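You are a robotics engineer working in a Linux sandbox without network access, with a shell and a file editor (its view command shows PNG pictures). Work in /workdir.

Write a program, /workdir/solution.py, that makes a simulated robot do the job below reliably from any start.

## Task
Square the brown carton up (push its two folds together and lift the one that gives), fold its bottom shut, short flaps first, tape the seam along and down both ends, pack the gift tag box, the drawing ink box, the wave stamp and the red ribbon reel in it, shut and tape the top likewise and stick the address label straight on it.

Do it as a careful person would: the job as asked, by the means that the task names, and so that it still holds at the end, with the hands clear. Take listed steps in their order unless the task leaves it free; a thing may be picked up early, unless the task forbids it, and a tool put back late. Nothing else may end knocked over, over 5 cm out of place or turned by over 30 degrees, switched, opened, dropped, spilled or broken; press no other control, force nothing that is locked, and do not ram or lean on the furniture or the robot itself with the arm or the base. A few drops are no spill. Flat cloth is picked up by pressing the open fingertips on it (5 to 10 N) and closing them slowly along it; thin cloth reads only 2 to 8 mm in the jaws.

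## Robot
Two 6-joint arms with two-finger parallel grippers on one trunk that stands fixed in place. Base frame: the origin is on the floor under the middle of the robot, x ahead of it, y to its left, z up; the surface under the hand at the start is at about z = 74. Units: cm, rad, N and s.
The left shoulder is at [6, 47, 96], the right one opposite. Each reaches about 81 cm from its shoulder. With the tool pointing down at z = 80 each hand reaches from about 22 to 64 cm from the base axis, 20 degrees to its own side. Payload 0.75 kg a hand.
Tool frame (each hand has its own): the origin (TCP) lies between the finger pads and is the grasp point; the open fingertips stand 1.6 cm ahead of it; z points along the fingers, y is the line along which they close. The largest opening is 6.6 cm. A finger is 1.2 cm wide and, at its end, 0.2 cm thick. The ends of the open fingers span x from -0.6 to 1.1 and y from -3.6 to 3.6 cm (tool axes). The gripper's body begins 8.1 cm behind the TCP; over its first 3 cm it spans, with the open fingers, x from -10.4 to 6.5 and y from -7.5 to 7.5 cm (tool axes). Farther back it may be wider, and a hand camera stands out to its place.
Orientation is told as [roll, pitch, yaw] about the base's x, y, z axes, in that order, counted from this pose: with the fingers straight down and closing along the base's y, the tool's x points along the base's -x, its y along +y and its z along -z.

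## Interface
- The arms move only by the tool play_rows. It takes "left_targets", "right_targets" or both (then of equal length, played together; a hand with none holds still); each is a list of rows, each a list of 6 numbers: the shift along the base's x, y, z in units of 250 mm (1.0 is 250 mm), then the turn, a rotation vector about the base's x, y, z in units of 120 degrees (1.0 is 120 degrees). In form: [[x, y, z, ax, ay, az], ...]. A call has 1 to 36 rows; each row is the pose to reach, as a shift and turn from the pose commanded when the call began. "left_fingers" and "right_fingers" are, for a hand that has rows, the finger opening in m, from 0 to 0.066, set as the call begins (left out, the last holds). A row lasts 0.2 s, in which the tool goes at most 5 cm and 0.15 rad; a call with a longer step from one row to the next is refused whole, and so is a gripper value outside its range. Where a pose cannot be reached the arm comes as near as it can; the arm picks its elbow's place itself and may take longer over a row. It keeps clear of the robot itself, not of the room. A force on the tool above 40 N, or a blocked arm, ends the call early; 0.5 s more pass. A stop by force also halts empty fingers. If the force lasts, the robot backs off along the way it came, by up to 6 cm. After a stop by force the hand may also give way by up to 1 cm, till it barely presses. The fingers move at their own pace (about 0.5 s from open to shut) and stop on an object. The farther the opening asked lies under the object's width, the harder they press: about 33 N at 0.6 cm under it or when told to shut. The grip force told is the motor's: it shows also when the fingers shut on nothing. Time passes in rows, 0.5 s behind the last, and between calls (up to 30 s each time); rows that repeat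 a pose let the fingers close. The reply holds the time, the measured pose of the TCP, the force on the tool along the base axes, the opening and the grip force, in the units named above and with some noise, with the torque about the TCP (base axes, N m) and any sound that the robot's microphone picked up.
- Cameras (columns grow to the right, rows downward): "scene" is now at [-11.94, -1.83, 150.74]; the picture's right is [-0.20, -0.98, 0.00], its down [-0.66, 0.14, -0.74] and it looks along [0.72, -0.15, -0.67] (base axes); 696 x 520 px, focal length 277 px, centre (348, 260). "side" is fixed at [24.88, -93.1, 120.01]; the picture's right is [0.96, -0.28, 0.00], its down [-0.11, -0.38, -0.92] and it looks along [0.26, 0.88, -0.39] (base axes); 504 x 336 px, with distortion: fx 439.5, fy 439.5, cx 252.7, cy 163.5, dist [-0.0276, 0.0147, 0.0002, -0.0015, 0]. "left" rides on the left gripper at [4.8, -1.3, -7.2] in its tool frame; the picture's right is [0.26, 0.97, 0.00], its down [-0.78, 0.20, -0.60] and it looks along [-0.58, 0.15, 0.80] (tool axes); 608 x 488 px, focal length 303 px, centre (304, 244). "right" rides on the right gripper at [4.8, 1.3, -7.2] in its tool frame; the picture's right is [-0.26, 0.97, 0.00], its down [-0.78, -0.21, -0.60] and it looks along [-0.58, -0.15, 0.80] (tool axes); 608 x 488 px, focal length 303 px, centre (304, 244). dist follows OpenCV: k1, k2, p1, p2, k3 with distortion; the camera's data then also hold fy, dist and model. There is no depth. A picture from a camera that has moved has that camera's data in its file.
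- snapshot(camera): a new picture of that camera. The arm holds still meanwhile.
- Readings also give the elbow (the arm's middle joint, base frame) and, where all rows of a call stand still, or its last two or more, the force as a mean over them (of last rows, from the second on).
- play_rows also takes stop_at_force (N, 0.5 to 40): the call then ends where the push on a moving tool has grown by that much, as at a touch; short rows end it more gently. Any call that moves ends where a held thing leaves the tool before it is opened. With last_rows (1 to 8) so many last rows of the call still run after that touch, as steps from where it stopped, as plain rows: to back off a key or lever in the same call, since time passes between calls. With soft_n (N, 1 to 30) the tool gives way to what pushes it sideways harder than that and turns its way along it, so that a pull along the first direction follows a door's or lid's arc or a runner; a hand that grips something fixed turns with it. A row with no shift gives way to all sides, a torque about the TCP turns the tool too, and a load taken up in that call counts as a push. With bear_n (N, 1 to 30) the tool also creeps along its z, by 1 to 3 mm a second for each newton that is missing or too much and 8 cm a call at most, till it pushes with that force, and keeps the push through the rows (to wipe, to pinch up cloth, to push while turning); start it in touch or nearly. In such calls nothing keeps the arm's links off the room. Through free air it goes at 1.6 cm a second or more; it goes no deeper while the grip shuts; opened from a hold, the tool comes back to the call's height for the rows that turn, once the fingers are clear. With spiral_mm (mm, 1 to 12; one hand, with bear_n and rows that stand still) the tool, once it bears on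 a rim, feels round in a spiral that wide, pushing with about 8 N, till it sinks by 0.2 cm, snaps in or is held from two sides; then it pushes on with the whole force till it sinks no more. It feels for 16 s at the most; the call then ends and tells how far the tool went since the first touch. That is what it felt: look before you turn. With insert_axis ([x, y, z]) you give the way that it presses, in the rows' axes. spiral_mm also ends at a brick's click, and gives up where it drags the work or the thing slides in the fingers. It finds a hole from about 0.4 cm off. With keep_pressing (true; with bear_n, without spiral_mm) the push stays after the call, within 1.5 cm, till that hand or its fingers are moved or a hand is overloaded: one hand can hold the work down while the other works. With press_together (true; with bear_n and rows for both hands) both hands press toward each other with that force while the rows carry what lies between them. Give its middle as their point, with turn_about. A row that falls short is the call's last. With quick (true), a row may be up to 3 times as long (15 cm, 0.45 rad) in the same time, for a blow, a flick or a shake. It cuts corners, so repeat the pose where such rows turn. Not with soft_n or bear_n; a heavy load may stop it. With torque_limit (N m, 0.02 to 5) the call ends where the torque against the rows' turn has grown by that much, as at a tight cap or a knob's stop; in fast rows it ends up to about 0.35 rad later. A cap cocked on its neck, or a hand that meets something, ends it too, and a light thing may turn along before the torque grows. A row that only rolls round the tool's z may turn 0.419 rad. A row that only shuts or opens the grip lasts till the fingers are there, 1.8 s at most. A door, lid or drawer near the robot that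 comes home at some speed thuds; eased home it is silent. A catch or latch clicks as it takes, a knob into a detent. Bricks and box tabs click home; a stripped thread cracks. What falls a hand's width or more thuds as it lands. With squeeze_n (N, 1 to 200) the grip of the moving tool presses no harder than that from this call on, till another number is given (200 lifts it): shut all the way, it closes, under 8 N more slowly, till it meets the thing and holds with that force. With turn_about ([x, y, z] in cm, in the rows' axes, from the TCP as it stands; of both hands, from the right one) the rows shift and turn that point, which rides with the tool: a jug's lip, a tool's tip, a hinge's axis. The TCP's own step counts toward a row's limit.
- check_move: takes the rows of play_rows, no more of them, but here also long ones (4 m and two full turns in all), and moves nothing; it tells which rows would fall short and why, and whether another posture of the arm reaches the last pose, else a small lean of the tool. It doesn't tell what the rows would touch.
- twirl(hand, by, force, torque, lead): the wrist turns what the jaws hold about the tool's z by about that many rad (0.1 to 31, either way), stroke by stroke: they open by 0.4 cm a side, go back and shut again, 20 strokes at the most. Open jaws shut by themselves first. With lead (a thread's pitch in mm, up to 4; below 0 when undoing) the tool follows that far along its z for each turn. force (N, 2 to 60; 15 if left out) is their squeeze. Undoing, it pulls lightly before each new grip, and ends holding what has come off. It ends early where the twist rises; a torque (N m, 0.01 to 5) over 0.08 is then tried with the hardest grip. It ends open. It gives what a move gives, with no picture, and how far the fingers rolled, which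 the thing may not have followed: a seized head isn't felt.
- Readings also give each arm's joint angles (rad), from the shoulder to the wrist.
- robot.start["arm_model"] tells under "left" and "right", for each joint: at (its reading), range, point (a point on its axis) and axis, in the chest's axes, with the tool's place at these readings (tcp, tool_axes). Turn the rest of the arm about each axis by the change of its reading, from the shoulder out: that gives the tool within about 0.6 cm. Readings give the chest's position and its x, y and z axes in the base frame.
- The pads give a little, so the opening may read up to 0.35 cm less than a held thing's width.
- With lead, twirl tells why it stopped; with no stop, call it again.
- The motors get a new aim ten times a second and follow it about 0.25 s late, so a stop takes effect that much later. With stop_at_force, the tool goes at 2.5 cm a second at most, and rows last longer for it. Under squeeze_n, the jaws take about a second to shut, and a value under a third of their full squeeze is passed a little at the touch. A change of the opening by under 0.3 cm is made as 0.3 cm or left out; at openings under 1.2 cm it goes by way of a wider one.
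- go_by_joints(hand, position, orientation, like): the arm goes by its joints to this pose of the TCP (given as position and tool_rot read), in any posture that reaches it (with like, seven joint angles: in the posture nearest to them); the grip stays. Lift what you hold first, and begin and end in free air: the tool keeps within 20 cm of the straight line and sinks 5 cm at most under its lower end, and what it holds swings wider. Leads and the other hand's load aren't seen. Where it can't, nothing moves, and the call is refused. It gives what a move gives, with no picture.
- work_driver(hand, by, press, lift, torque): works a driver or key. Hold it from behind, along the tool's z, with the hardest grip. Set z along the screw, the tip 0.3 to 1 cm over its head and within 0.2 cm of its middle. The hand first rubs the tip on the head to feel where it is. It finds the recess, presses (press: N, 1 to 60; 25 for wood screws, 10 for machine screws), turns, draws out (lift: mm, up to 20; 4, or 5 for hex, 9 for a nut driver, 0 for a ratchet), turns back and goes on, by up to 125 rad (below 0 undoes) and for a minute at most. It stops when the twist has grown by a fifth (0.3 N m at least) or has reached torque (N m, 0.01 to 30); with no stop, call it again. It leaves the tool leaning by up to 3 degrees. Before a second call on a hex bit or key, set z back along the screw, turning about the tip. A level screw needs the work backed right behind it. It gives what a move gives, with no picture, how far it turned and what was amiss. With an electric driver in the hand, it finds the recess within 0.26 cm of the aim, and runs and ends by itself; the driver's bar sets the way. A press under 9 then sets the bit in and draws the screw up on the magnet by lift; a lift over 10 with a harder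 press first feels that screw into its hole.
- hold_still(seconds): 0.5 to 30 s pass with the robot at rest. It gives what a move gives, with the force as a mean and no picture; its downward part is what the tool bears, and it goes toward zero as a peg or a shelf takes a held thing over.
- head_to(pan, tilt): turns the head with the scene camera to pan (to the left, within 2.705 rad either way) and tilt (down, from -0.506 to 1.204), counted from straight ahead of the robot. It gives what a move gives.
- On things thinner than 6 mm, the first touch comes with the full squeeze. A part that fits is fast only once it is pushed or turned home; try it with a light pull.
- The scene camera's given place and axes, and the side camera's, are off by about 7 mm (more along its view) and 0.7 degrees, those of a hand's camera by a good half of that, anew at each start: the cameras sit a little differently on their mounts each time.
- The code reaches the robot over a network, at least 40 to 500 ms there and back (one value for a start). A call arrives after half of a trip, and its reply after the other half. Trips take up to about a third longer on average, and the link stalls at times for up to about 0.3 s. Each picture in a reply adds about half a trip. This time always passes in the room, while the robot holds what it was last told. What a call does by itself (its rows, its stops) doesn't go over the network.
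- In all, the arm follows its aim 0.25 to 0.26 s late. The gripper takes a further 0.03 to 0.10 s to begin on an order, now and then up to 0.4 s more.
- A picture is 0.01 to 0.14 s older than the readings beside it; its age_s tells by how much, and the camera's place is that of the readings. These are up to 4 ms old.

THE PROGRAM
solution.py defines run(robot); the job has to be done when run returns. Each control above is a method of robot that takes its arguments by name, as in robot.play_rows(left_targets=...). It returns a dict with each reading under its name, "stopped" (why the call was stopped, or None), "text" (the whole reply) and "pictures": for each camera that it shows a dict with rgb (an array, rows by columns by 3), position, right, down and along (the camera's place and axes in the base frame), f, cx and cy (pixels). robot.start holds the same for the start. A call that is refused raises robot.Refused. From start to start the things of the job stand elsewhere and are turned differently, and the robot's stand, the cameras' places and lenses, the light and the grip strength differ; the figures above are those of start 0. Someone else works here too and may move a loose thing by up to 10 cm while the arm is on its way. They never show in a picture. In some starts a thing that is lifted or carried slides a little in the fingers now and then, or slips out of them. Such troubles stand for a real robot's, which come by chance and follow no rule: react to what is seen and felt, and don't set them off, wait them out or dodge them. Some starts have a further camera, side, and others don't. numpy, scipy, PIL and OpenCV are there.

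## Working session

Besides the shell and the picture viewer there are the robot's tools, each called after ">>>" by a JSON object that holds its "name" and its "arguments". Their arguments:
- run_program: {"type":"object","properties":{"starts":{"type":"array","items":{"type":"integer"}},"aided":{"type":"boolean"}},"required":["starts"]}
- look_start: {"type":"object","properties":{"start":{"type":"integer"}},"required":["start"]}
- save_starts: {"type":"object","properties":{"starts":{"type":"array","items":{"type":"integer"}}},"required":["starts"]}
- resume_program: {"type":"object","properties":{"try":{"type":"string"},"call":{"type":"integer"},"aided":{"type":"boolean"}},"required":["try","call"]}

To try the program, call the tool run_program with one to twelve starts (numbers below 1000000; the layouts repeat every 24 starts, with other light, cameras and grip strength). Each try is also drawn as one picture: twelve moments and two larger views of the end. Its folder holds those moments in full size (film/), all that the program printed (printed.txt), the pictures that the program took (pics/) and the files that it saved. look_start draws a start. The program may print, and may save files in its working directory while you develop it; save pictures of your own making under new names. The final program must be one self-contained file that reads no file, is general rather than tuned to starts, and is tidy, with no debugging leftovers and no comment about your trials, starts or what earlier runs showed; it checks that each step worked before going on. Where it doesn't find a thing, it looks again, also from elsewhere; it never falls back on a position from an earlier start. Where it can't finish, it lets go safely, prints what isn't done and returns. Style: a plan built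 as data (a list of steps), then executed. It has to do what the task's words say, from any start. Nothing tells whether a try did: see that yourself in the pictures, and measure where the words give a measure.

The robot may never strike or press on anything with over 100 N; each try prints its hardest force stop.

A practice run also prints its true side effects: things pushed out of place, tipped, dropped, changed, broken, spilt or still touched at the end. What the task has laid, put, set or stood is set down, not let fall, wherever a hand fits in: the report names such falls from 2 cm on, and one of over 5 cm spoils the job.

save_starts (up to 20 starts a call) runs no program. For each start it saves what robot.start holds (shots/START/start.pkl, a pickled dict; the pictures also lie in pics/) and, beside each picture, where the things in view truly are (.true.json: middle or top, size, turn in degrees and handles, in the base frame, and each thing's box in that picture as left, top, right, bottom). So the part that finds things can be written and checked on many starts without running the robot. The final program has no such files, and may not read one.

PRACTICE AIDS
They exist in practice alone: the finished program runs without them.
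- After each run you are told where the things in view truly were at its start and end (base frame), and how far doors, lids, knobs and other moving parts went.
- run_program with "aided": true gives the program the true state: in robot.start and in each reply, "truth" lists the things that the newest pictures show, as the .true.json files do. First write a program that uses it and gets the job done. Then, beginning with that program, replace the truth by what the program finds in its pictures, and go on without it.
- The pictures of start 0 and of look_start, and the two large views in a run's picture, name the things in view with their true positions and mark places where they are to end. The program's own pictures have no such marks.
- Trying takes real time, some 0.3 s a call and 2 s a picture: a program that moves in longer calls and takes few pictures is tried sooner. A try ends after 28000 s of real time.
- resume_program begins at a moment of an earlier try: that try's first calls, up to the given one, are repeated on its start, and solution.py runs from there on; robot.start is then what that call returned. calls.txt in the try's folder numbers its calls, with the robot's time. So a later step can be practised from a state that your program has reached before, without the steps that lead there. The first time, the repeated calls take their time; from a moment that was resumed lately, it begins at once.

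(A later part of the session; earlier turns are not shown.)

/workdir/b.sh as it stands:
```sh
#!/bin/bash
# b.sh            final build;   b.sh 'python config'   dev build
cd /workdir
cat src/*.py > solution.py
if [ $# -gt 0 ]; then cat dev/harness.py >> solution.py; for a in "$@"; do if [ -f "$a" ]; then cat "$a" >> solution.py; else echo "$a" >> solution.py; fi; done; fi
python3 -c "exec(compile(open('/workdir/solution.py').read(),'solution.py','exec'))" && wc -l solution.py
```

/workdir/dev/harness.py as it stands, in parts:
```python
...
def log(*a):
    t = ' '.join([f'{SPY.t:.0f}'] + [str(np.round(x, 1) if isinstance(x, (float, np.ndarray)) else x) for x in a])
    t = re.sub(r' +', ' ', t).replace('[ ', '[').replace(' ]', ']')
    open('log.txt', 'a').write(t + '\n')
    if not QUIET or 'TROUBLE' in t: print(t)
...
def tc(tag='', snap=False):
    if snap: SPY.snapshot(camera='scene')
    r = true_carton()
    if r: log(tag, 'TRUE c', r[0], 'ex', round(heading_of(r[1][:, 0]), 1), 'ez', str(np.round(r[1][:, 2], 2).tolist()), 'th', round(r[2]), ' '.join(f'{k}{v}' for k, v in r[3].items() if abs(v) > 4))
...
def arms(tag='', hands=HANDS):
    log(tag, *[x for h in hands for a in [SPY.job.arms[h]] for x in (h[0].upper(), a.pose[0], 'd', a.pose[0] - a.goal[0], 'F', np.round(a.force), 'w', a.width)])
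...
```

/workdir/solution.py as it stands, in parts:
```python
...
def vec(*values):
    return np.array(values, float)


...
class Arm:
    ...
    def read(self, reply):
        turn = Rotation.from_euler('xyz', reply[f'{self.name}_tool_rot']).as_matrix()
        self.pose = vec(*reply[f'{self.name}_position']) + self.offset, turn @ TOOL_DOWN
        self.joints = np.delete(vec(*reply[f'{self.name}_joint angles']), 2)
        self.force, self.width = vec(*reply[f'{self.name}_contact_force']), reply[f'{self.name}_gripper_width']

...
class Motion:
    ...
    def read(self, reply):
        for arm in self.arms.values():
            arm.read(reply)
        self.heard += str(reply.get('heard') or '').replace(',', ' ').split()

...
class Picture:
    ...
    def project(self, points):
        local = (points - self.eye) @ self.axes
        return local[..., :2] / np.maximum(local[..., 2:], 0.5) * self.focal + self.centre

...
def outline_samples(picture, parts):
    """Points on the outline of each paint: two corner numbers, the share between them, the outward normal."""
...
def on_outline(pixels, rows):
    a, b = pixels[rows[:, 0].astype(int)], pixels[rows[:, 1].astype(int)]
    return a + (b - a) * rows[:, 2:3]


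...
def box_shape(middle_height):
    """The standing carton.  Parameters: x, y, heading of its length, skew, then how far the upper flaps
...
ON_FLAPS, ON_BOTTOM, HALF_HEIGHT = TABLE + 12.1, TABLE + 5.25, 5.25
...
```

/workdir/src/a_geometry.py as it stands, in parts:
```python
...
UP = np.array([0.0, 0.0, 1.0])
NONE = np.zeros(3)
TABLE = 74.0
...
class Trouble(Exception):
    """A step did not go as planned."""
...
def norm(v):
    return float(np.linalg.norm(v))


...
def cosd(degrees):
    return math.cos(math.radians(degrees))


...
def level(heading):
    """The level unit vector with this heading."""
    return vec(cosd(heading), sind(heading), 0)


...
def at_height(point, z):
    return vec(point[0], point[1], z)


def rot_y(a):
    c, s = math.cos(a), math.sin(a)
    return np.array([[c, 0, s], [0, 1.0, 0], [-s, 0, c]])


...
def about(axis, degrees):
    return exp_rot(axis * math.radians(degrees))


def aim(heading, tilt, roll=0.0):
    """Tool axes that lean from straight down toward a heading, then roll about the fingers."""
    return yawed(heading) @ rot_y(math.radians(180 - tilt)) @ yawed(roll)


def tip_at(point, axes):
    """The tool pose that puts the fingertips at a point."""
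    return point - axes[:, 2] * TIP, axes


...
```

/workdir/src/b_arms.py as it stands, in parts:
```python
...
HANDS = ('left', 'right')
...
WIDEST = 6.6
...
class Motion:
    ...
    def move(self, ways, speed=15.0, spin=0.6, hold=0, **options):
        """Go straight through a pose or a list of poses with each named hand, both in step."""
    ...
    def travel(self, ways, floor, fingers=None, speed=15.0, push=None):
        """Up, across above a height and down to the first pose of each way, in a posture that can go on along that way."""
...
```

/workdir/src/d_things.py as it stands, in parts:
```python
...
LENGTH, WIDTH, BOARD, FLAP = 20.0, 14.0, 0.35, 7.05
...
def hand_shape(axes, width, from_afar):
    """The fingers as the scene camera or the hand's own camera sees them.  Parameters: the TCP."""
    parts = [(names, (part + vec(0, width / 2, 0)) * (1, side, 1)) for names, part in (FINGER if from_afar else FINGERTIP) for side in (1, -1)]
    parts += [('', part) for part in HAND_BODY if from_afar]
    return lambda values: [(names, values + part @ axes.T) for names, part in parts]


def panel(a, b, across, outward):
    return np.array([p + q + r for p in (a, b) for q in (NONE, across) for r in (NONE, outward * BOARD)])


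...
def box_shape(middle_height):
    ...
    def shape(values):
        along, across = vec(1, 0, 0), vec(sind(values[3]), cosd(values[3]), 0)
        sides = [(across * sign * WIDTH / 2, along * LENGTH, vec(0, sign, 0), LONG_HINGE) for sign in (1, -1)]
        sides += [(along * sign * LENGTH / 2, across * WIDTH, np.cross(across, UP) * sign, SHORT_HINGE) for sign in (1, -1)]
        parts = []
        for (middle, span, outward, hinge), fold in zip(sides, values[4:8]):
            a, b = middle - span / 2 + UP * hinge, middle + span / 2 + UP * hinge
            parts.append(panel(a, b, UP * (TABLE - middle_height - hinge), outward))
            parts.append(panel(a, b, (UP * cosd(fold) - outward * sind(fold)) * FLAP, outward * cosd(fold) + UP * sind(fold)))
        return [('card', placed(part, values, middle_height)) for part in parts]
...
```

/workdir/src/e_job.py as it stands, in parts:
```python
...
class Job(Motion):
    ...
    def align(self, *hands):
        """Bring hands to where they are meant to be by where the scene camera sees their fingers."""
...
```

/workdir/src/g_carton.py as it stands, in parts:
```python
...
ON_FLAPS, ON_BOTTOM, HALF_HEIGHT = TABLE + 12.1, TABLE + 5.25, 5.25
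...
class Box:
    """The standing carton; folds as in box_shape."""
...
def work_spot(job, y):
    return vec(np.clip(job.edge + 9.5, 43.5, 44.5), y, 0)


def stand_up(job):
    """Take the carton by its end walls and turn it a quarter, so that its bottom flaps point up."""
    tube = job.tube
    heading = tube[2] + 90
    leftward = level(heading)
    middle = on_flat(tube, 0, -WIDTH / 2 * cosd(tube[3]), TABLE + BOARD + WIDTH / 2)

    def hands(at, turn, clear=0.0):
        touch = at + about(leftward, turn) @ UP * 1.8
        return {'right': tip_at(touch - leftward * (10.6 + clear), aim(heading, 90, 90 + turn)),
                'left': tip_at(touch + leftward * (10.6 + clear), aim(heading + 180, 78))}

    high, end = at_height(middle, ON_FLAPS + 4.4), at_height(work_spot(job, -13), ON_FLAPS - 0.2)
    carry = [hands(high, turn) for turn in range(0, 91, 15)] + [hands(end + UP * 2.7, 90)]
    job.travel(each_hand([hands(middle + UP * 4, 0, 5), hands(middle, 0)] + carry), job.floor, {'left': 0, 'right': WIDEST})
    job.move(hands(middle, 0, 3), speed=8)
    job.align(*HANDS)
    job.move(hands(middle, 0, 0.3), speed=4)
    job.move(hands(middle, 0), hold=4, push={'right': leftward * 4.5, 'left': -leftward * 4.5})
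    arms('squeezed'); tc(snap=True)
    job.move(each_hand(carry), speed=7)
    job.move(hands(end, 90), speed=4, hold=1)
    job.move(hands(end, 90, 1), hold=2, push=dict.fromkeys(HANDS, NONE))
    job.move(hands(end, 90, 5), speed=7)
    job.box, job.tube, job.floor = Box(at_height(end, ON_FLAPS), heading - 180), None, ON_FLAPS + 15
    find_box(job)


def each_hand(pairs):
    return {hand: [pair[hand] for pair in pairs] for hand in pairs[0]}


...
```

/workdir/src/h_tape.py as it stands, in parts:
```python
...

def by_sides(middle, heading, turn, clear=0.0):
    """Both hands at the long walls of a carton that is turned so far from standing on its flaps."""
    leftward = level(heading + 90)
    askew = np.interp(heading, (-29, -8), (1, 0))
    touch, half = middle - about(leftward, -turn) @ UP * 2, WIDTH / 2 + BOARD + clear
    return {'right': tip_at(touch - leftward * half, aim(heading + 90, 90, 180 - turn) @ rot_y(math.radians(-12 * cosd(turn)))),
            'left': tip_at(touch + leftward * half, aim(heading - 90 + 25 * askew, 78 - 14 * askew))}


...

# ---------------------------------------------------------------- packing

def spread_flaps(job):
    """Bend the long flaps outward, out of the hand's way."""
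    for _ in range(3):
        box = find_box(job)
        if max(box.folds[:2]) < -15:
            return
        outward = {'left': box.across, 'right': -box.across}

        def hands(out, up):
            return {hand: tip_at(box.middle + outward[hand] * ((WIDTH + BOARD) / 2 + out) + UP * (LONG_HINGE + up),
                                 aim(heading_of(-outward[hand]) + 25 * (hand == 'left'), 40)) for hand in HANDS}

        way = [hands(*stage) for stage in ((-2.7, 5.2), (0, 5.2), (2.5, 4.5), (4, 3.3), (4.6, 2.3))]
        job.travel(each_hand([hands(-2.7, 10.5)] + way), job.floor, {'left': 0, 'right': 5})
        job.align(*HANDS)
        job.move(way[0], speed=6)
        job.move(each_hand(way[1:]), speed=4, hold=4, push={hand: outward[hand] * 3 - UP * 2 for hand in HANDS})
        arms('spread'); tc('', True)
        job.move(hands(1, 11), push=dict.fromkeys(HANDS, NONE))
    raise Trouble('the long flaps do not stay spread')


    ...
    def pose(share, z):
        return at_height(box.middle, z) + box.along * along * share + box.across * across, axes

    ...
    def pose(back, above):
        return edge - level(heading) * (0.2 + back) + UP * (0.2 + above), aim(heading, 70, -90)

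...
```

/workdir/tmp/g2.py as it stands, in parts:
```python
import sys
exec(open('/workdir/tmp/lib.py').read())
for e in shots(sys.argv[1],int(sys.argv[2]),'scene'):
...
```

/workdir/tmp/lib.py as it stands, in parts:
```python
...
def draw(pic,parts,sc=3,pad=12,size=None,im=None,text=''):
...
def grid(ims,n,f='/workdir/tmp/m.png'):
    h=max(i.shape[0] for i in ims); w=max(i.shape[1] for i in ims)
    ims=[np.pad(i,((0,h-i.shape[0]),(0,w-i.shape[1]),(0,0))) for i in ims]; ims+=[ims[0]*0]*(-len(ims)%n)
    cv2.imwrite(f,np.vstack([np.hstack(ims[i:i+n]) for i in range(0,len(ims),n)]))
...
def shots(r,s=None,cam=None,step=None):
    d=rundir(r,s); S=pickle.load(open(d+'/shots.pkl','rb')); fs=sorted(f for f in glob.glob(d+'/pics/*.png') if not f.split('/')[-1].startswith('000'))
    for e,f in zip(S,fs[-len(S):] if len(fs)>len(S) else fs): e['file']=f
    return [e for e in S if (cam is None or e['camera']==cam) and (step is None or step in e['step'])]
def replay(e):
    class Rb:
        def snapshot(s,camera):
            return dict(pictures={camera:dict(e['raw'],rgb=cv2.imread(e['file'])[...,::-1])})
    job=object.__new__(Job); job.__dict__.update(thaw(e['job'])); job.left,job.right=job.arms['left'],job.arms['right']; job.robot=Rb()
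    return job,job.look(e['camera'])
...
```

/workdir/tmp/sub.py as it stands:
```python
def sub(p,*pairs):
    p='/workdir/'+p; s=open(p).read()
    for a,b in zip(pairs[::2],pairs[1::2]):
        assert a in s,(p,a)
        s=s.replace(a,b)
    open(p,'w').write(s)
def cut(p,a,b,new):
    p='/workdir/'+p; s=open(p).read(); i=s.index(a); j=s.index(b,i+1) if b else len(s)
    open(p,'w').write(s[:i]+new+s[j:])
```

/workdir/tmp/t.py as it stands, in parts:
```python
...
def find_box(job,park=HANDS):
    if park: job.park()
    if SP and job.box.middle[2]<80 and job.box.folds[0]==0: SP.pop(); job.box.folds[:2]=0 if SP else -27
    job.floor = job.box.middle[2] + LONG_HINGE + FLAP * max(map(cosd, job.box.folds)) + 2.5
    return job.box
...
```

```bash
cd /workdir && cat > tmp/g3.py <<'EOF'
exec(open('/workdir/tmp/lib.py').read())
ims=[]
for t,f in ((801,None),(841,None),(852,None),(858,None),(868,[39.3,-13,-3,-1,0,0,0,0]),(888,[38.9,-13,-.5,-2,-33,-35,0,0])):
    e=[e for e in shots(75,16,'scene') if round(e['t'])==t][0]
    job,pic=replay(e)
    m=pic.project(vec(42,-13,86)); r=75; lo=m-r; sc=3.2
    o=cv2.warpAffine(cv2.imread(e['file']),np.float32([[sc,0,-lo[0]*sc],[0,sc,-lo[1]*sc]]),(480,480),flags=cv2.INTER_CUBIC)
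    if f:
        parts=box_shape(ON_BOTTOM)(vec(*f)); px=np.vstack([pic.project(p) for _,p in parts])
        for n,rows in outline_samples(pic,parts).items():
            for p in on_outline(px,rows): cv2.circle(o,tuple(((p-lo)*sc).round().astype(int).tolist()),1,(255,0,255),-1)
    ims.append(o)
grid(ims,3)
EOF
python3 tmp/g3.py; tail -25 runs/053*/printed.txt; grep -n "def run" -A45 runs/053*/solution.py | tail -50
```

```text
resumed from /workdir/runs/051_start3/states.pkl 349.0
[349.0] start c [43.9, -8.6, 86.1] ex [0.87, -0.49, 0.0] ez [0.0, -0.0, -1.0] th 87 {bb: 90, bt: 1, fb: 90, ft: 1, lb: 90, lt: 0} res 0.06
[378.1] touch c [44.1, -8.7, 86.1] ex [0.87, -0.49, -0.0] ez [0.0, 0.0, -1.0] th 87 {bb: 90, bt: 1, fb: 90, ft: 0, lb: 90, lt: 0} res 0.05
[379.5] squeezed c [44.2, -8.8, 86.2] ex [0.88, -0.48, -0.0] ez [-0.0, 0.0, -1.0] th 87 {bb: 90, bt: 1, fb: 90, ft: 0, lb: 90, lt: 0} res 0.05
[383.1] yawed c [44.6, -14.9, 86.5] ex [1.0, -0.08, 0.0] ez [0.01, 0.06, -1.0] th 87 {bb: 90, bt: 1, fb: 90, lb: 90, lt: 0} res 0.05
[383.1]  L p[45.6, -5.4, 84.9] d[0.8, 0.7, 0.5] F[-4.0, 10.0, 3.0] w0.0 R p[43.5, -24.3, 84.5] d[0.2, -0.4, 0.0] F[-4.0, -5.0, 2.0] w6.48
[384.8] lifted c [44.4, -14.9, 90.7] ex [1.0, -0.08, -0.0] ez [-0.0, 0.01, -1.0] th 87 {bb: 90, bt: 1, fb: 90, lb: 90, lt: 0} res 0.05
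[387.9] turn c [43.8, -14.8, 91.8] ex [0.49, -0.04, 0.87] ez [0.86, -0.11, -0.49] th 87 {bb: 90, bt: 1, fb: 90, lb: 90, lt: 0, rb: 90, rt: 0} res 0.05
[391.1] turn c [42.8, -14.3, 90.3] ex [-0.66, 0.11, 0.74] ez [0.71, -0.23, 0.67] th 87 {bb: 90, bt: 1, fb: 90, ft: 0, lb: 90, lt: 0, rt: 0} res 0.06
[394.2] turn c [44.3, -14.5, 89.1] ex [-0.82, 0.17, -0.54] ez [-0.56, -0.11, 0.82] th 87 {bb: 90, bt: 1, fb: 90, ft: 0, lb: 90, lt: 0, rb: 90} res 0.06
[396.1] over c [43.7, -14.7, 81.5] ex [-0.98, 0.09, -0.18] ez [-0.18, -0.09, 0.98] th 87 {bb: 90, bt: 1, fb: 90, ft: 0, lb: 90, lt: 0} res 0.06
[397.6] down c [43.2, -14.9, 79.3] ex [-1.0, 0.06, -0.0] ez [-0.0, -0.01, 1.0] th 87 {bb: 90, bt: 1, fb: 90, ft: 0, lb: 90, lt: 0} res 0.05
[397.6]  L p[45.4, -5.6, 82.0] d[0.6, 0.5, 0.6] F[-5.0, 10.0, 4.0] w0.0 R p[43.6, -24.4, 81.8] d[0.4, -0.5, 0.3] F[-3.0, -6.0, 6.0] w6.48
[401.4] end c [42.8, -14.9, 79.2] ex [-1.0, 0.05, -0.0] ez [-0.0, -0.0, 1.0] th 87 {bb: 90, bt: 1, fb: 90, ft: 0, lb: 90, lt: 0, rt: 0} res 0.04
436:def run(robot):
437-    g=Rig(robot)
438-    c,K,th=carton(g,say='start')
439-    s=-K[:,0]; az=azof(s)
440-    g.move(left=(g.des['left'][0]+V(0,6,8),None),push={'left':0*Z},v=8)
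441-    p,R=g.mem['gunhome']
442-    g.move(right=gunat(g,V(40,-36,96),gunframe(az,20)))
443-    g.jmove(right=(p+Z*15,R))
444-    g.move(right=(p+Z*3,R)); g.move(right=(p+Z*.8,R),v=3,push={'right':0*Z}); g.grip('right',5); g.mem['gun']=False
445-    g.move(right=[(p-R[:,2]*4,R),(p-R[:,2]*7+Z*8,R)])
446-    flip(g,c,K,(44,-15),85)
447-    carton(g,say='end'); g.snap('side')
```

View /workdir/tmp/m.png

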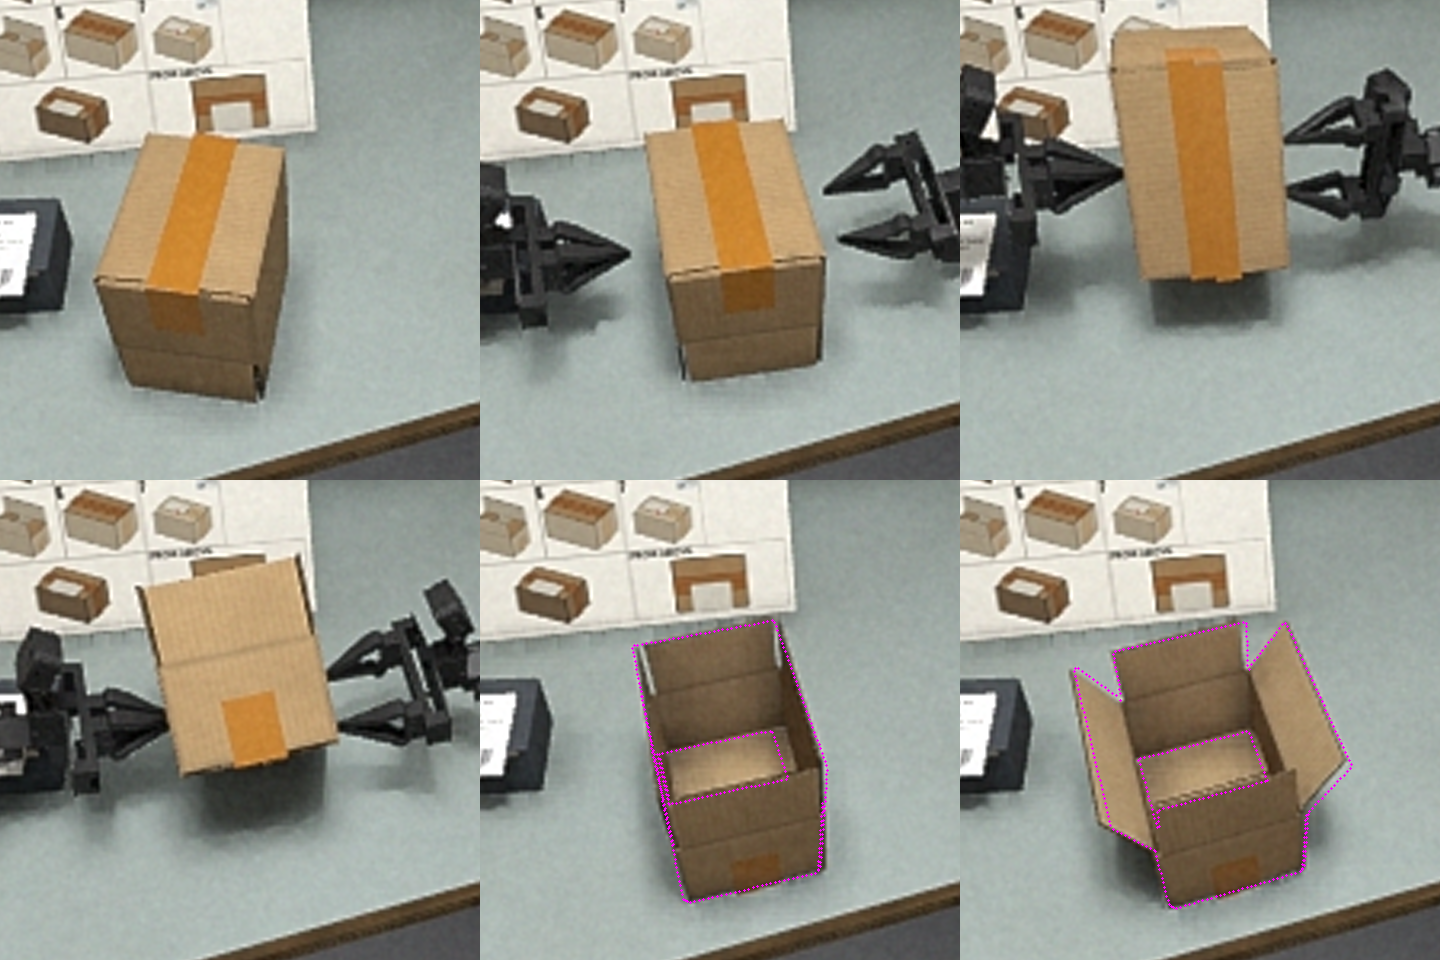

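```bash
cd /workdir && cat > tmp/e.py <<'EOF'
exec(open('/workdir/tmp/sub.py').read())
sub('src/d_things.py',"""        parts = []
        for (middle, span""","""        parts = [panel(-along * LENGTH / 2 - across * WIDTH / 2, along * LENGTH / 2 - across * WIDTH / 2, across * WIDTH, UP)
                 + UP * (TABLE - middle_height)] if middle_height < TABLE + FLAP else []
        for (middle, span""")
cut('src/h_tape.py',"def by_sides","# ---------------------------------------------------------------- packing",'''PIVOT = 3.4


def by_sides(pivot, heading, turn, clear=0.0):
    """Both hands at the carton's long walls, the right one turned so far about the line between them."""
    leftward, half = level(heading + 90), WIDTH / 2 + BOARD + clear
    askew = np.interp(heading, (-29, -8), (1, 0))
    return {'right': tip_at(pivot - leftward * half, aim(heading + 90, 90, 180 - turn) @ rot_y(math.radians(-17 * cosd(turn)))),
            'left': tip_at(pivot + leftward * half, aim(heading - 90 + 25 * askew, 78 - 14 * askew))}


def squeeze(heading, force):
    return {'right': level(heading + 90) * force, 'left': -level(heading + 90) * force}


def take_sides(job, pivot, turn, onward, width, force):
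    heading = job.box.heading
    job.travel(each_hand([by_sides(pivot + UP * 5, heading, turn, 5), by_sides(pivot, heading, turn)] + onward),
               job.floor, {'left': 0, 'right': width})
    job.move(by_sides(pivot, heading, turn, 3), speed=8)
    job.align(*HANDS)
    job.move(by_sides(pivot, heading, turn, 0.3), speed=4)
    job.move(by_sides(pivot, heading, turn), hold=4, push=squeeze(heading, force))
    arms('squeezed')


def leave_sides(job, pivot, turn):
    job.move(by_sides(pivot, job.box.heading, turn, 1), hold=2, push=dict.fromkeys(HANDS, NONE))
    job.move(by_sides(pivot + UP * 3, job.box.heading, turn, 5), speed=8)


def slide_box(job, y, heading):
    """Slide the taped carton between both hands."""
    for _ in range(4):
        box = find_box(job)
        shift, turn = at_height(work_spot(job, y) - box.middle, 0), heading - box.heading
        if norm(shift) < 2.5 and abs(turn) < 7:
            return
        over, pivot = (180, box.middle + UP * 2.5) if box.middle[2] < ON_FLAPS - 1 else (0, box.middle - UP * 2)
        stages = [(pivot + shift * share, box.heading + turn * share) for share in (1 / 3, 2 / 3, 1)]
        take_sides(job, pivot, over, [by_sides(*stage, over) for stage in stages], WIDEST, 4)
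        for stage in stages:
            job.move(by_sides(*stage, over), speed=6, push=squeeze(stage[1], 4))
        box.middle, box.heading = box.middle + shift, heading
        leave_sides(job, pivot + shift, over)
    raise Trouble('the carton does not come into place')


def turn_over(job):
    """Lift the carton between both hands and turn it onto its taped bottom.  It is held near its open end, so its weight helps."""
    box = find_box(job)
    high, low = at_height(box.middle, TABLE + 16), at_height(box.middle, ON_BOTTOM + PIVOT)
    carry = [by_sides(high, box.heading, turn) for turn in range(0, 181, 15)] + [by_sides(low + UP * 3, box.heading, 180)]
    take_sides(job, box.middle - UP * PIVOT, 0, carry, 4, 6.5)
    job.move(each_hand(carry[:1]), speed=7); tc('up', True)
    job.move(each_hand(carry[1:7]), speed=7); tc('half', True)
    job.move(each_hand(carry[7:13]), speed=7); tc('over', True)
    job.move(each_hand(carry[13:]), speed=7); tc('low', True)
    job.move(by_sides(low - UP * 0.3, box.heading, 180), speed=4, hold=1)
    job.box, job.floor = Box(at_height(low, ON_BOTTOM), box.heading, -box.skew), ON_BOTTOM + 15
    leave_sides(job, low, 180)
    find_box(job)


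''')
sub('src/h_tape.py',"""        job.move(hands(1, 11), push=dict.fromkeys(HANDS, NONE))
""","""        job.move(hands(1, 11), push=dict.fromkeys(HANDS, NONE))
        box.folds[:2] = -28
""")
sub('src/g_carton.py',"touch = at + about(leftward, turn) @ UP * 1.8","touch = at + about(leftward, turn) @ (UP * 1.8 - level(tube[2]) * 2.5)",
"""    job.move(each_hand(carry), speed=7)
""","""    job.move(each_hand(carry[:4]), speed=7); tc('half', True)
    job.move(each_hand(carry[4:]), speed=7); tc('up', True)
""")
EOF
python3 tmp/e.py; python3 tmp/t.py; ./b.sh "STOP='fold the short top flaps'"
```

```text
     slide the carton away from the label feeder 0.09 ('left', 2, [47.0, -9.0, 82.0], 57.3)
ok 902.2999999999996 8 481
     slide the carton away from the label feeder 0.05 ('left', 2, [48.0, -9.0, 82.0], 58.0)
ok 904.0999999999995 8 481
     slide the carton away from the label feeder 0.09 ('left', 2, [47.0, -9.0, 82.0], 57.3)
ok 910.3999999999996 6 484
     slide the carton away from the label feeder 0.09 ('left', 2, [47.0, -9.0, 82.0], 57.3)
ok 904.4999999999997 8 481
2190 solution.py
```

>>> {"name": "resume_program", "arguments": {"try": "runs/075_start16", "call": 635, "aided": true}}

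```text
start 16: the program ran to its end; ended at 1190 s after 283 calls; force stops 0; side effects: none; picture: runs/076_start16/film.png
truly, at the start (base frame, cm): brown carton middle [44.0, -8.9, 74.2], turned -96.0 degrees; gift tag box middle [31.6, 12.9, 75.5], turned 161.0 degrees; brown carton inside top [39.6, -8.4, 81.3], turned -96.0 degrees; drawing ink box middle [32.4, 22.5, 76.7], turned 101.0 degrees; wave stamp middle [42.7, 10.4, 75.3], turned 177.0 degrees; red ribbon reel middle [43.6, 17.3, 75.2], turned -77.0 degrees; address label middle [53.5, 11.9, 81.5], turned -104.0 degrees; brown carton left bottom flap middle [36.1, -5.0, 74.8], turned to 0.0 degrees (shut 90.0, open 0.0); brown carton front bottom flap middle [35.4, -7.9, 74.2], turned to 0.0 degrees (shut 90.0, open 0.0); brown carton back bottom flap middle [33.9, -21.8, 75.1], turned to 0.0 degrees (shut 90.0, open 0.0); brown carton left wall middle [44.3, -5.9, 74.8], turned to 2.0 degrees (shut 90.0, open 0.0); brown carton back wall middle [42.5, -22.8, 75.1], turned to 178.0 degrees (shut 90.0, open 0.0); brown carton left top flap middle [52.5, -6.8, 74.8], turned to 0.0 degrees (shut 90.0, open 0.0); brown carton front top flap middle [52.6, -9.8, 74.2], turned to 0.0 degrees (shut 90.0, open 0.0); brown carton back top flap middle [51.1, -23.7, 75.1], turned to 0.0 degrees (shut 90.0, open 0.0); label feeder middle [56.1, 11.3, 77.7], turned -104.0 degrees
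truly, at the end (base frame, cm): brown carton middle [50.3, -11.4, 79.2], turned -71.0 degrees; gift tag box middle [41.6, -9.5, 76.5], turned -157.0 degrees; drawing ink box middle [46.9, -13.7, 77.1], turned 111.0 degrees; wave stamp middle [43.2, -21.1, 76.5], turned -158.0 degrees; red ribbon reel middle [42.6, -15.7, 76.1], turned 95.0 degrees; address label middle [53.5, 11.9, 81.5], turned -104.0 degrees; brown carton left top flap middle [41.8, -7.6, 84.5], turned to 84.4 degrees (shut 90.0, open 0.0); brown carton left wall middle [40.2, -4.4, 79.5], turned to 87.6 degrees (shut 90.0, open 0.0); brown carton front top flap middle [52.6, -10.6, 87.1], turned to -35.9 degrees (shut 90.0, open 0.0); brown carton back top flap middle [35.4, -17.1, 88.0], turned to -32.6 degrees (shut 90.0, open 0.0); brown carton back wall middle [36.9, -16.6, 79.8], turned to 92.4 degrees (shut 90.0, open 0.0); brown carton left bottom flap middle [41.4, -7.8, 74.8], turned to 89.6 degrees (shut 90.0, open 0.0); brown carton right top flap middle [45.8, -20.2, 84.3], turned to 88.3 degrees (shut 90.0, open 0.0); brown carton front bottom flap middle [46.7, -12.6, 74.2], turned to 87.6 degrees (shut 90.0, open 0.0); brown carton back bottom flap middle [40.1, -15.5, 74.6], turned to 89.6 degrees (shut 90.0, open 0.0); brown carton right wall middle [46.9, -23.6, 79.5], turned to 87.6 degrees (shut 90.0, open 0.0)
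truly, parts that move: brown carton left bottom flap turns from 90 (shut) to 0 (open) degrees: 0 at the start, 0 to 90.3 on the way, 89.6 at the end; brown carton front bottom flap turns from 90 (shut) to 0 (open) degrees: 0 at the start, 0 to 88.1 on the way, 87.6 at the end; brown carton back bottom flap turns from 90 (shut) to 0 (open) degrees: 0 at the start, 0 to 90.4 on the way, 89.6 at the end; brown carton left wall turns from 90 (shut) to 0 (open) degrees: 2 at the start, 2 to 87.9 on the way, 87.6 at the end; brown carton back wall turns from 90 (shut) to 0 (open) degrees: 178 at the start, 92.1 to 178 on the way, 92.4 at the end; brown carton left top flap turns from 90 (shut) to 0 (open) degrees: 0 at the start, 0 to 150.1 on the way, 84.4 at the end; brown carton front top flap turns from 90 (shut) to 0 (open) degrees: 0 at the start, -72.5 to 0.4 on the way, -35.9 at the end; brown carton back top flap turns from 90 (shut) to 0 (open) degrees: 0 at the start, -67.5 to 2.1 on the way, -32.6 at the end
resumed 075 turn it over
pictures 48 last step: fold the short top flaps 918
```

```bash
cd /workdir; cat > tmp/l.sh <<'EOF'
#!/bin/bash
# l.sh [dir]  condensed log
d=${1:-$(ls -d /workdir/runs/* | tail -1)}
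grep -v ' part \| fingers ' $d/log.txt | awk '/ stage /{s=$3" "$4" "$5" w"$7" h"$8; next} {if(s){print $0" <"s; s=""} else print}' | cut -c1-170
EOF
chmod +x tmp/l.sh; tmp/l.sh
```

```text
830 box [43.2 -14.5 -5.2 3. 102.2 85.2 82.9 85.1] 0.9 0.9 1.0
830 TRUE c [44.7 -14.5 86.1] ex -5.7 ez [0.0, -0.0, -1.0] th 88 bb90 fb88 lb90
840 align left [0.6 0.5 0.]
840 align right [0.5 -0.7 0.]
846 squeezed L [45.3 -5. 84.1] d [1.3 0.6 1.] F [-0. 11. 2.] w 0.0 R [42.9 -24. 83.3] d [0.5 -0.6 0.1] F [-4. -9. 2.] w 4.0
848 up TRUE c [45.1 -13.9 92.8] ex -7.4 ez [-0.02, -0.11, -0.99] th 88 bb90 fb88 lb90
853 half TRUE c [42.9 -13.4 91.8] ex 77.9 ez [0.97, -0.24, 0.0] th 88 bb90 fb88 lb90 rb90
857 over TRUE c [44. -14.1 89.5] ex 169.8 ez [-0.02, -0.04, 1.0] th 88 bb90 fb87 lb90
858 low TRUE c [44. -14.1 85.] ex 169.5 ez [-0.04, -0.06, 1.0] th 88 bb90 fb87 lb90
868 box [42.3 -13.5 -2.2 -0.5 0. 2. -1.6 3.7] 0.9 0.9 1.0
868 TRUE c [43.7 -14. 79.5] ex 174.6 ez [0.0, 0.04, 1.0] th 88 
868 #662 turn it over
868 box [42.3 -13.5 -2. -0.4 0.2 2.4 -1.8 3.7] 0.9 0.9 1.0
868 TRUE c [43.7 -14. 79.5] ex 174.6 ez [0.0, 0.04, 1.0] th 88 
876 align left [0.1 0.2 0.]
876 align right [-0.4 -0. 0.]
884 spread L [42.5 -0.7 88.] d [0.2 0. 0.2] F [3. -6. 4.] w 0.0 R [41.8 -26.4 88.] d [-0. -0.2 0.2] F [0. 2. 6.] w 5.0
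884 TRUE c [43.5 -13.5 79.5] ex 177.6 ez [0.0, 0.04, 1.0] th 88 bb90 bt-68 fb88 ft-72 lb90
889 box [42.1 -13.6 -0.9 -2.7 -39.5 -36.3 -2.1 3.7] 0.9 0.9 0.9
889 TRUE c [43.5 -13.5 79.5] ex 177.9 ez [0.0, 0.04, 1.0] th 88 bt-33 ft-36
889 #677 spread its long flaps
889 box [42.1 -13.6 -0.9 -2.8 -39.7 -36.4 -2.3 3.8] 0.9 0.9 0.9
889 TRUE c [43.5 -13.5 79.5] ex 177.9 ez [0.0, 0.04, 1.0] th 88 bt-33 ft-36
893 gift tag box right -39 22 moved [0.7 -0.8] -2 z 0.1
898 gift tag box right -41 22 moved [0.8 -0.6] 0 z -0.2
907 width 5.1
916 align right None
929 in R [47.2 -10.7 77.9] d [0.3 0.1 0.4] F [-2. -2. 4.] w 5.1
929 before (array([47.6, -13.6, 77.1]), 92.0, 23)
934 after (array([47.9, -13.6, 76.5]), 91.0, 3)
934 #716 pack the gift tag box
938 box [42. -13.5 -0.8 -2.6 -39.8 -36. -1.9 3.8] 0.9 0.8 0.9
938 TRUE c [43.3 -13.4 79.5] ex 177.8 ez [0.0, 0.04, 1.0] th 88 bt-33 ft-36
944 drawing ink box right -142 22 moved [-0. -0.3] -1 z -0.5
948 drawing ink box right -143 22 moved [-0.1 0.] -1 z -0.4
957 width 4.2
966 align right [-0.7 -0.5 0.]
978 in R [42. -16.9 78.6] d [0. -0.1 0.2] F [-2. -3. 3.] w 4.2
978 before (array([42.4, -16.6, 77.5]), 2.0, 1)
982 after (array([42.5, -16.7, 77.1]), 1.0, 0)
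982 #755 pack the drawing ink box
986 box [42. -14.3 -1.9 -1.6 -33.7 -41.9 -1.7 3.8] 0.9 0.8 0.9
986 TRUE c [43.3 -13.9 79.5] ex 178.0 ez [-0.0, -0.05, 1.0] th 88 bt-33 ft-36
991 wave stamp right -49 22 moved [0.1 -0.5] -1 z 0.0
995 wave stamp right -51 22 moved [0.1 -0.] 0 z -0.1
1004 wave stamp right -50 22 moved [0. -0.5] 0 z 0.0
1009 wave stamp right -50 22 moved [-0. 0.] 0 z -0.1
1018 width 3.9
1028 align right [-0.2 -0.4 0.]
1040 in R [38. -11.1 78.5] d [-0.1 0.2 0.7] F [-4. -1. 12.] w 3.9
1040 before (array([37.7, -11.2, 78.1]), 90.0, 24)
1044 after (array([37.2, -11. , 76.5]), 92.0, 3)
1044 #809 pack the wave stamp
1048 box [42. -14.2 -1.6 -0.8 -32. -43. -1.5 3.7] 0.9 0.8 0.9
1048 TRUE c [43.3 -13.9 79.5] ex 178.0 ez [-0.0, -0.05, 1.0] th 88 bt-33 ft-36
1053 red ribbon reel right -91 22 moved [0.2 -0.1] 0 z 0.3
1058 red ribbon reel right -91 22 moved [0.1 0.3] 0 z 0.1
1067 width 5.1
1078 align right None
1086 in R [42.2 -11.4 79.1] d [0.1 0.1 0.8] F [-2. -2. 13.] w 5.1
1086 before (array([42.1, -12. , 78.2]), -12.0, 45)
1091 after (array([42. , -12.4, 77.4]), -14.0, 42)
1091 #846 pack the red ribbon reel
1095 box [41.9 -14.4 -0.8 -0.8 -31.3 -43.9 -0.4 3.7] 0.9 0.8 0.9
1095 TRUE c [43.1 -14.1 79.5] ex 178.5 ez [-0.0, -0.05, 1.0] th 88 bt-33 ft-36
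1101 align right [-0.9 -0.4 0.]
1105 pinch 0.3
1117 box [42.4 -14.2 107.8 -3.9 -31.3 -41.9 -0.3 -0.7] 0.9 0.8 1.0
1117 TRUE c [43.8 -14.1 79.5] ex -71.8 ez [0.04, 0.01, 1.0] th 88 bt-33 rb90
1117 #863 turn its ends to the hands again
1125 align left [0.2 0.5 0.]
1125 align right [-0.1 -0.4 0.]
1144 folded L [40.7 -8.2 84.3] d [0.1 -0.5 -0.2] F [-1. 2. 5.] w 6.6 R [44.3 -20.6 85.6] d [0. 0.1 1.1] F [-3. -1. 4.] w 6.6
1144 TRUE c [43.3 -14.3 79.5] ex -71.6 ez [-0.0, -0.0, 1.0] th 88 bt-33 ft-36 lb90 lt106 rb90 rt81
1151 box [42.1 -14.5 -72.4 -4. -42.7 -31.2 49.7 49.9] 0.9 0.9 1.0
1151 TRUE c [43.5 -14.3 79.5] ex -71.8 ez [0.04, 0.01, 1.0] th 88 bt-33 lt60 rb90 rt45
1156 align right [-0.7 -0.4 0.]
1163 STOP stopped in row 6 (right hand): the held thing left the tool; the commanded pose 
1164 crease R [46.3 -23. 82.7] d [0.4 0.1 0.7] F [-5. -4. -1.] w 2.0
1164 TRUE c [43.7 -14. 79.8] ex -70.6 ez [0.03, 0.04, 1.0] th 88 bb90 bt-33 fb88 ft-36 lb90 lt60 rb90 rt155
1171 box [42.5 -14.7 -70. -4. -42. -31.2 86.1 50.] 0.9 0.9 1.0
1171 TRUE c [43.9 -14.4 79.5] ex -70.3 ez [0.04, 0.02, 1.0] th 88 bt-33 lt60 rb90 rt88
1178 align right [-1.1 -0.5 0.]
1188 crease R [40.6 -5.5 82.2] d [0.4 -0. 0.2] F [-2. -4. 3.] w 2.4
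1188 TRUE c [43.8 -14.6 79.5] ex -70.8 ez [0.04, 0.01, 1.0] th 88 bb90 bt-33 fb88 ft-36 lb90 lt150 rb90 rt88
1190 #918 fold the short top flaps
```

```bash
cd /workdir && awk '$2>=994 && $2<=1018' runs/076_start16/trace.txt | cut -c1-150; cat tmp/fv.py; grep fingers runs/076_start16/log.txt | head -20
```

```text
763 994 close_in>settle>stay R [42.2 -89.3 79.5] d[0.1 -0.2 0.6] F[1 -0 2] w5.89
764 995 close_in>settle>stay R [42.2 -89.3 79.5] d[-0.1 -0 -0.1] F[1 -1 2] w5.89
766 996 pick>close_in>move R [42.2 -88.8 79.4] d[-0.3 0.1 -0.6] F[2 -2 -0] w5.89
767 997 close_in>settle>stay R [42.2 -88.8 79.4] d[-0.3 0.4 -0.6] F[-0 1 -2] w5.89
768 998 close_in>settle>stay R [42.2 -88.8 79.4] d[0.1 -0.1 0.1] F[-1 2 -2] w5.89
769 999 close_in>settle>stay R [42.2 -88.8 79.4] d[0.2 -0.1 0.1] F[4 -4 -2] w5.89
770 999 close_in>descend>move R [42.2 -88.8 78.4] d[0.3 -0.3 0.9] F[-0 -1 1] w5.89
771 1000 close_in>descend>move R [42.2 -88.8 79.4] d[-0 0.1 -0.2] F[0 -1 -3] w5.89
772 1002 travel>lift>move R [42.2 -88.8 95.4] d[0.4 -0.3 0.2] F[1 -0 -3] w5.89
773 1003 pack>pick>travel R [39.8 -85.9 95.4] d[0.1 -0.1 1 ] F[4 -5 0] w5.89
774 1004 pick>travel>move R [39.8 -85.9 85.5] d[0.1 0.4 1.5] F[0 -0 2] w5.89
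776 1006 pick>close_in>move R [42.2 -89.3 79.5] d[0.1 0.4 1.1] F[-2 4 1] w5.89
777 1007 close_in>settle>stay R [42.2 -89.3 79.5] d[0.1 -0.1 0.3] F[-3 4 2] w5.89
778 1008 close_in>settle>stay R [42.2 -89.3 79.5] d[0.2 -0.1 0.2] F[-2 2 1] w5.89
779 1009 close_in>settle>stay R [42.2 -89.3 79.5] d[0.1 -0.2 0.1] F[1 -1 2] w5.89
781 1010 pick>close_in>move R [42.2 -88.8 79.4] d[-0.4 0 -0.7] F[2 -3 -0] w5.89
782 1011 close_in>settle>stay R [42.2 -88.8 79.4] d[-0.3 0.3 -0.5] F[1 -2 -2] w5.89
783 1012 close_in>settle>stay R [42.2 -88.8 79.4] d[0.2 -0.2 0.4] F[-1 1 -2] w5.89
784 1013 close_in>settle>stay R [42.2 -88.8 79.4] d[0.3 -0.3 0.4] F[3 -4 -1] w5.89
785 1014 close_in>descend>move R [42.2 -88.8 78.4] d[0.3 -0.3 0.6] F[-0 1 2] w5.89
786 1014 close_in>descend>move R [42.2 -88.8 77.4] d[0.2 -0.2 0.5] F[-0 -0 2] w5.89
787 1015 close_in>descend>move R [42.2 -88.8 76.4] d[0.3 -0.2 0.7] F[0 0 2] w5.89
788 1018 pick>grip>stay R [42.2 -88.8 76.4] d[0.3 -0.3 0.6] F[1 -2 4] w3.94
def fview(pic,arm,off,text='',size=240):
    P=hand_shape(arm.pose[1],arm.width,pic.eye[2]>130)(arm.pose[0]+off)
    px=np.vstack([pic.project(p) for n,p in P if n]); m=px.mean(0); r=max(40,np.ptp(px,axis=0).max()*.6); lo=m-r; sc=size/2/r
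    M=np.float32([[sc,0,-lo[0]*sc],[0,sc,-lo[1]*sc]]); o=cv2.warpAffine(np.ascontiguousarray(pic.rgb[...,::-1]),M,(size,size),flags=cv2.INTER_CUBIC); o=(255*(o.clip(0,255)/255)**.7).astype(np.uint8)
    px=np.vstack([pic.project(p) for n,p in P]); rows=outline_samples(pic,P)['robot']
    for p in on_outline(px,rows): cv2.circle(o,tuple(((p-lo)*sc).round().astype(int).tolist()),0,(255,0,255),-1)
    cv2.putText(o,text,(2,11),0,.4,(0,255,255),1)
    return o
840 fingers left [0.6 0.5 0.] 90 100 76
840 fingers right [0.5 -0.7 0.] 88 98 70
876 fingers left [0.1 0.2 0.] 83 100 79
876 fingers right [-0.4 -0. 0.] 81 89 72
966 fingers right [-0.7 -0.5 0.] 89 96 84
1028 fingers right [-0.2 -0.4 0.] 62 65 80
1078 fingers right [-0.9 -0.1 0.] 52 49 63
1101 fingers right [-0.9 -0.4 0.] 67 93 80
1125 fingers left [0.2 0.5 0.] 86 96 76
1125 fingers right [-0.1 -0.4 0.] 76 95 62
1156 fingers right [-0.7 -0.4 0.] 96 100 79
1178 fingers right [-1.1 -0.5 0.] 89 100 79
```

```bash
cd /workdir && cat > tmp/g3.py <<'EOF'
exec(open('/workdir/tmp/lib.py').read())
ims=[]
for t in (916,966,1028,1078):
    e=[e for e in shots(76,16,'scene') if round(e['t'])==t][0]
    job,pic=replay(e); a=job.right
    parts=hand_shape(a.pose[1],a.width,True)(a.pose[0])
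    ims.append(draw(pic,parts,size=380,pad=25))
for t in (929,978,1040,1091):
    e=[e for e in shots(76,16,'right') if round(e['t'])==t][0]
    ims.append(cv2.resize(cv2.rotate(cv2.imread(e['file']),cv2.ROTATE_180),(380,305)))
grid(ims,4)
EOF
python3 tmp/g3.py
```

```text
(no output)
```

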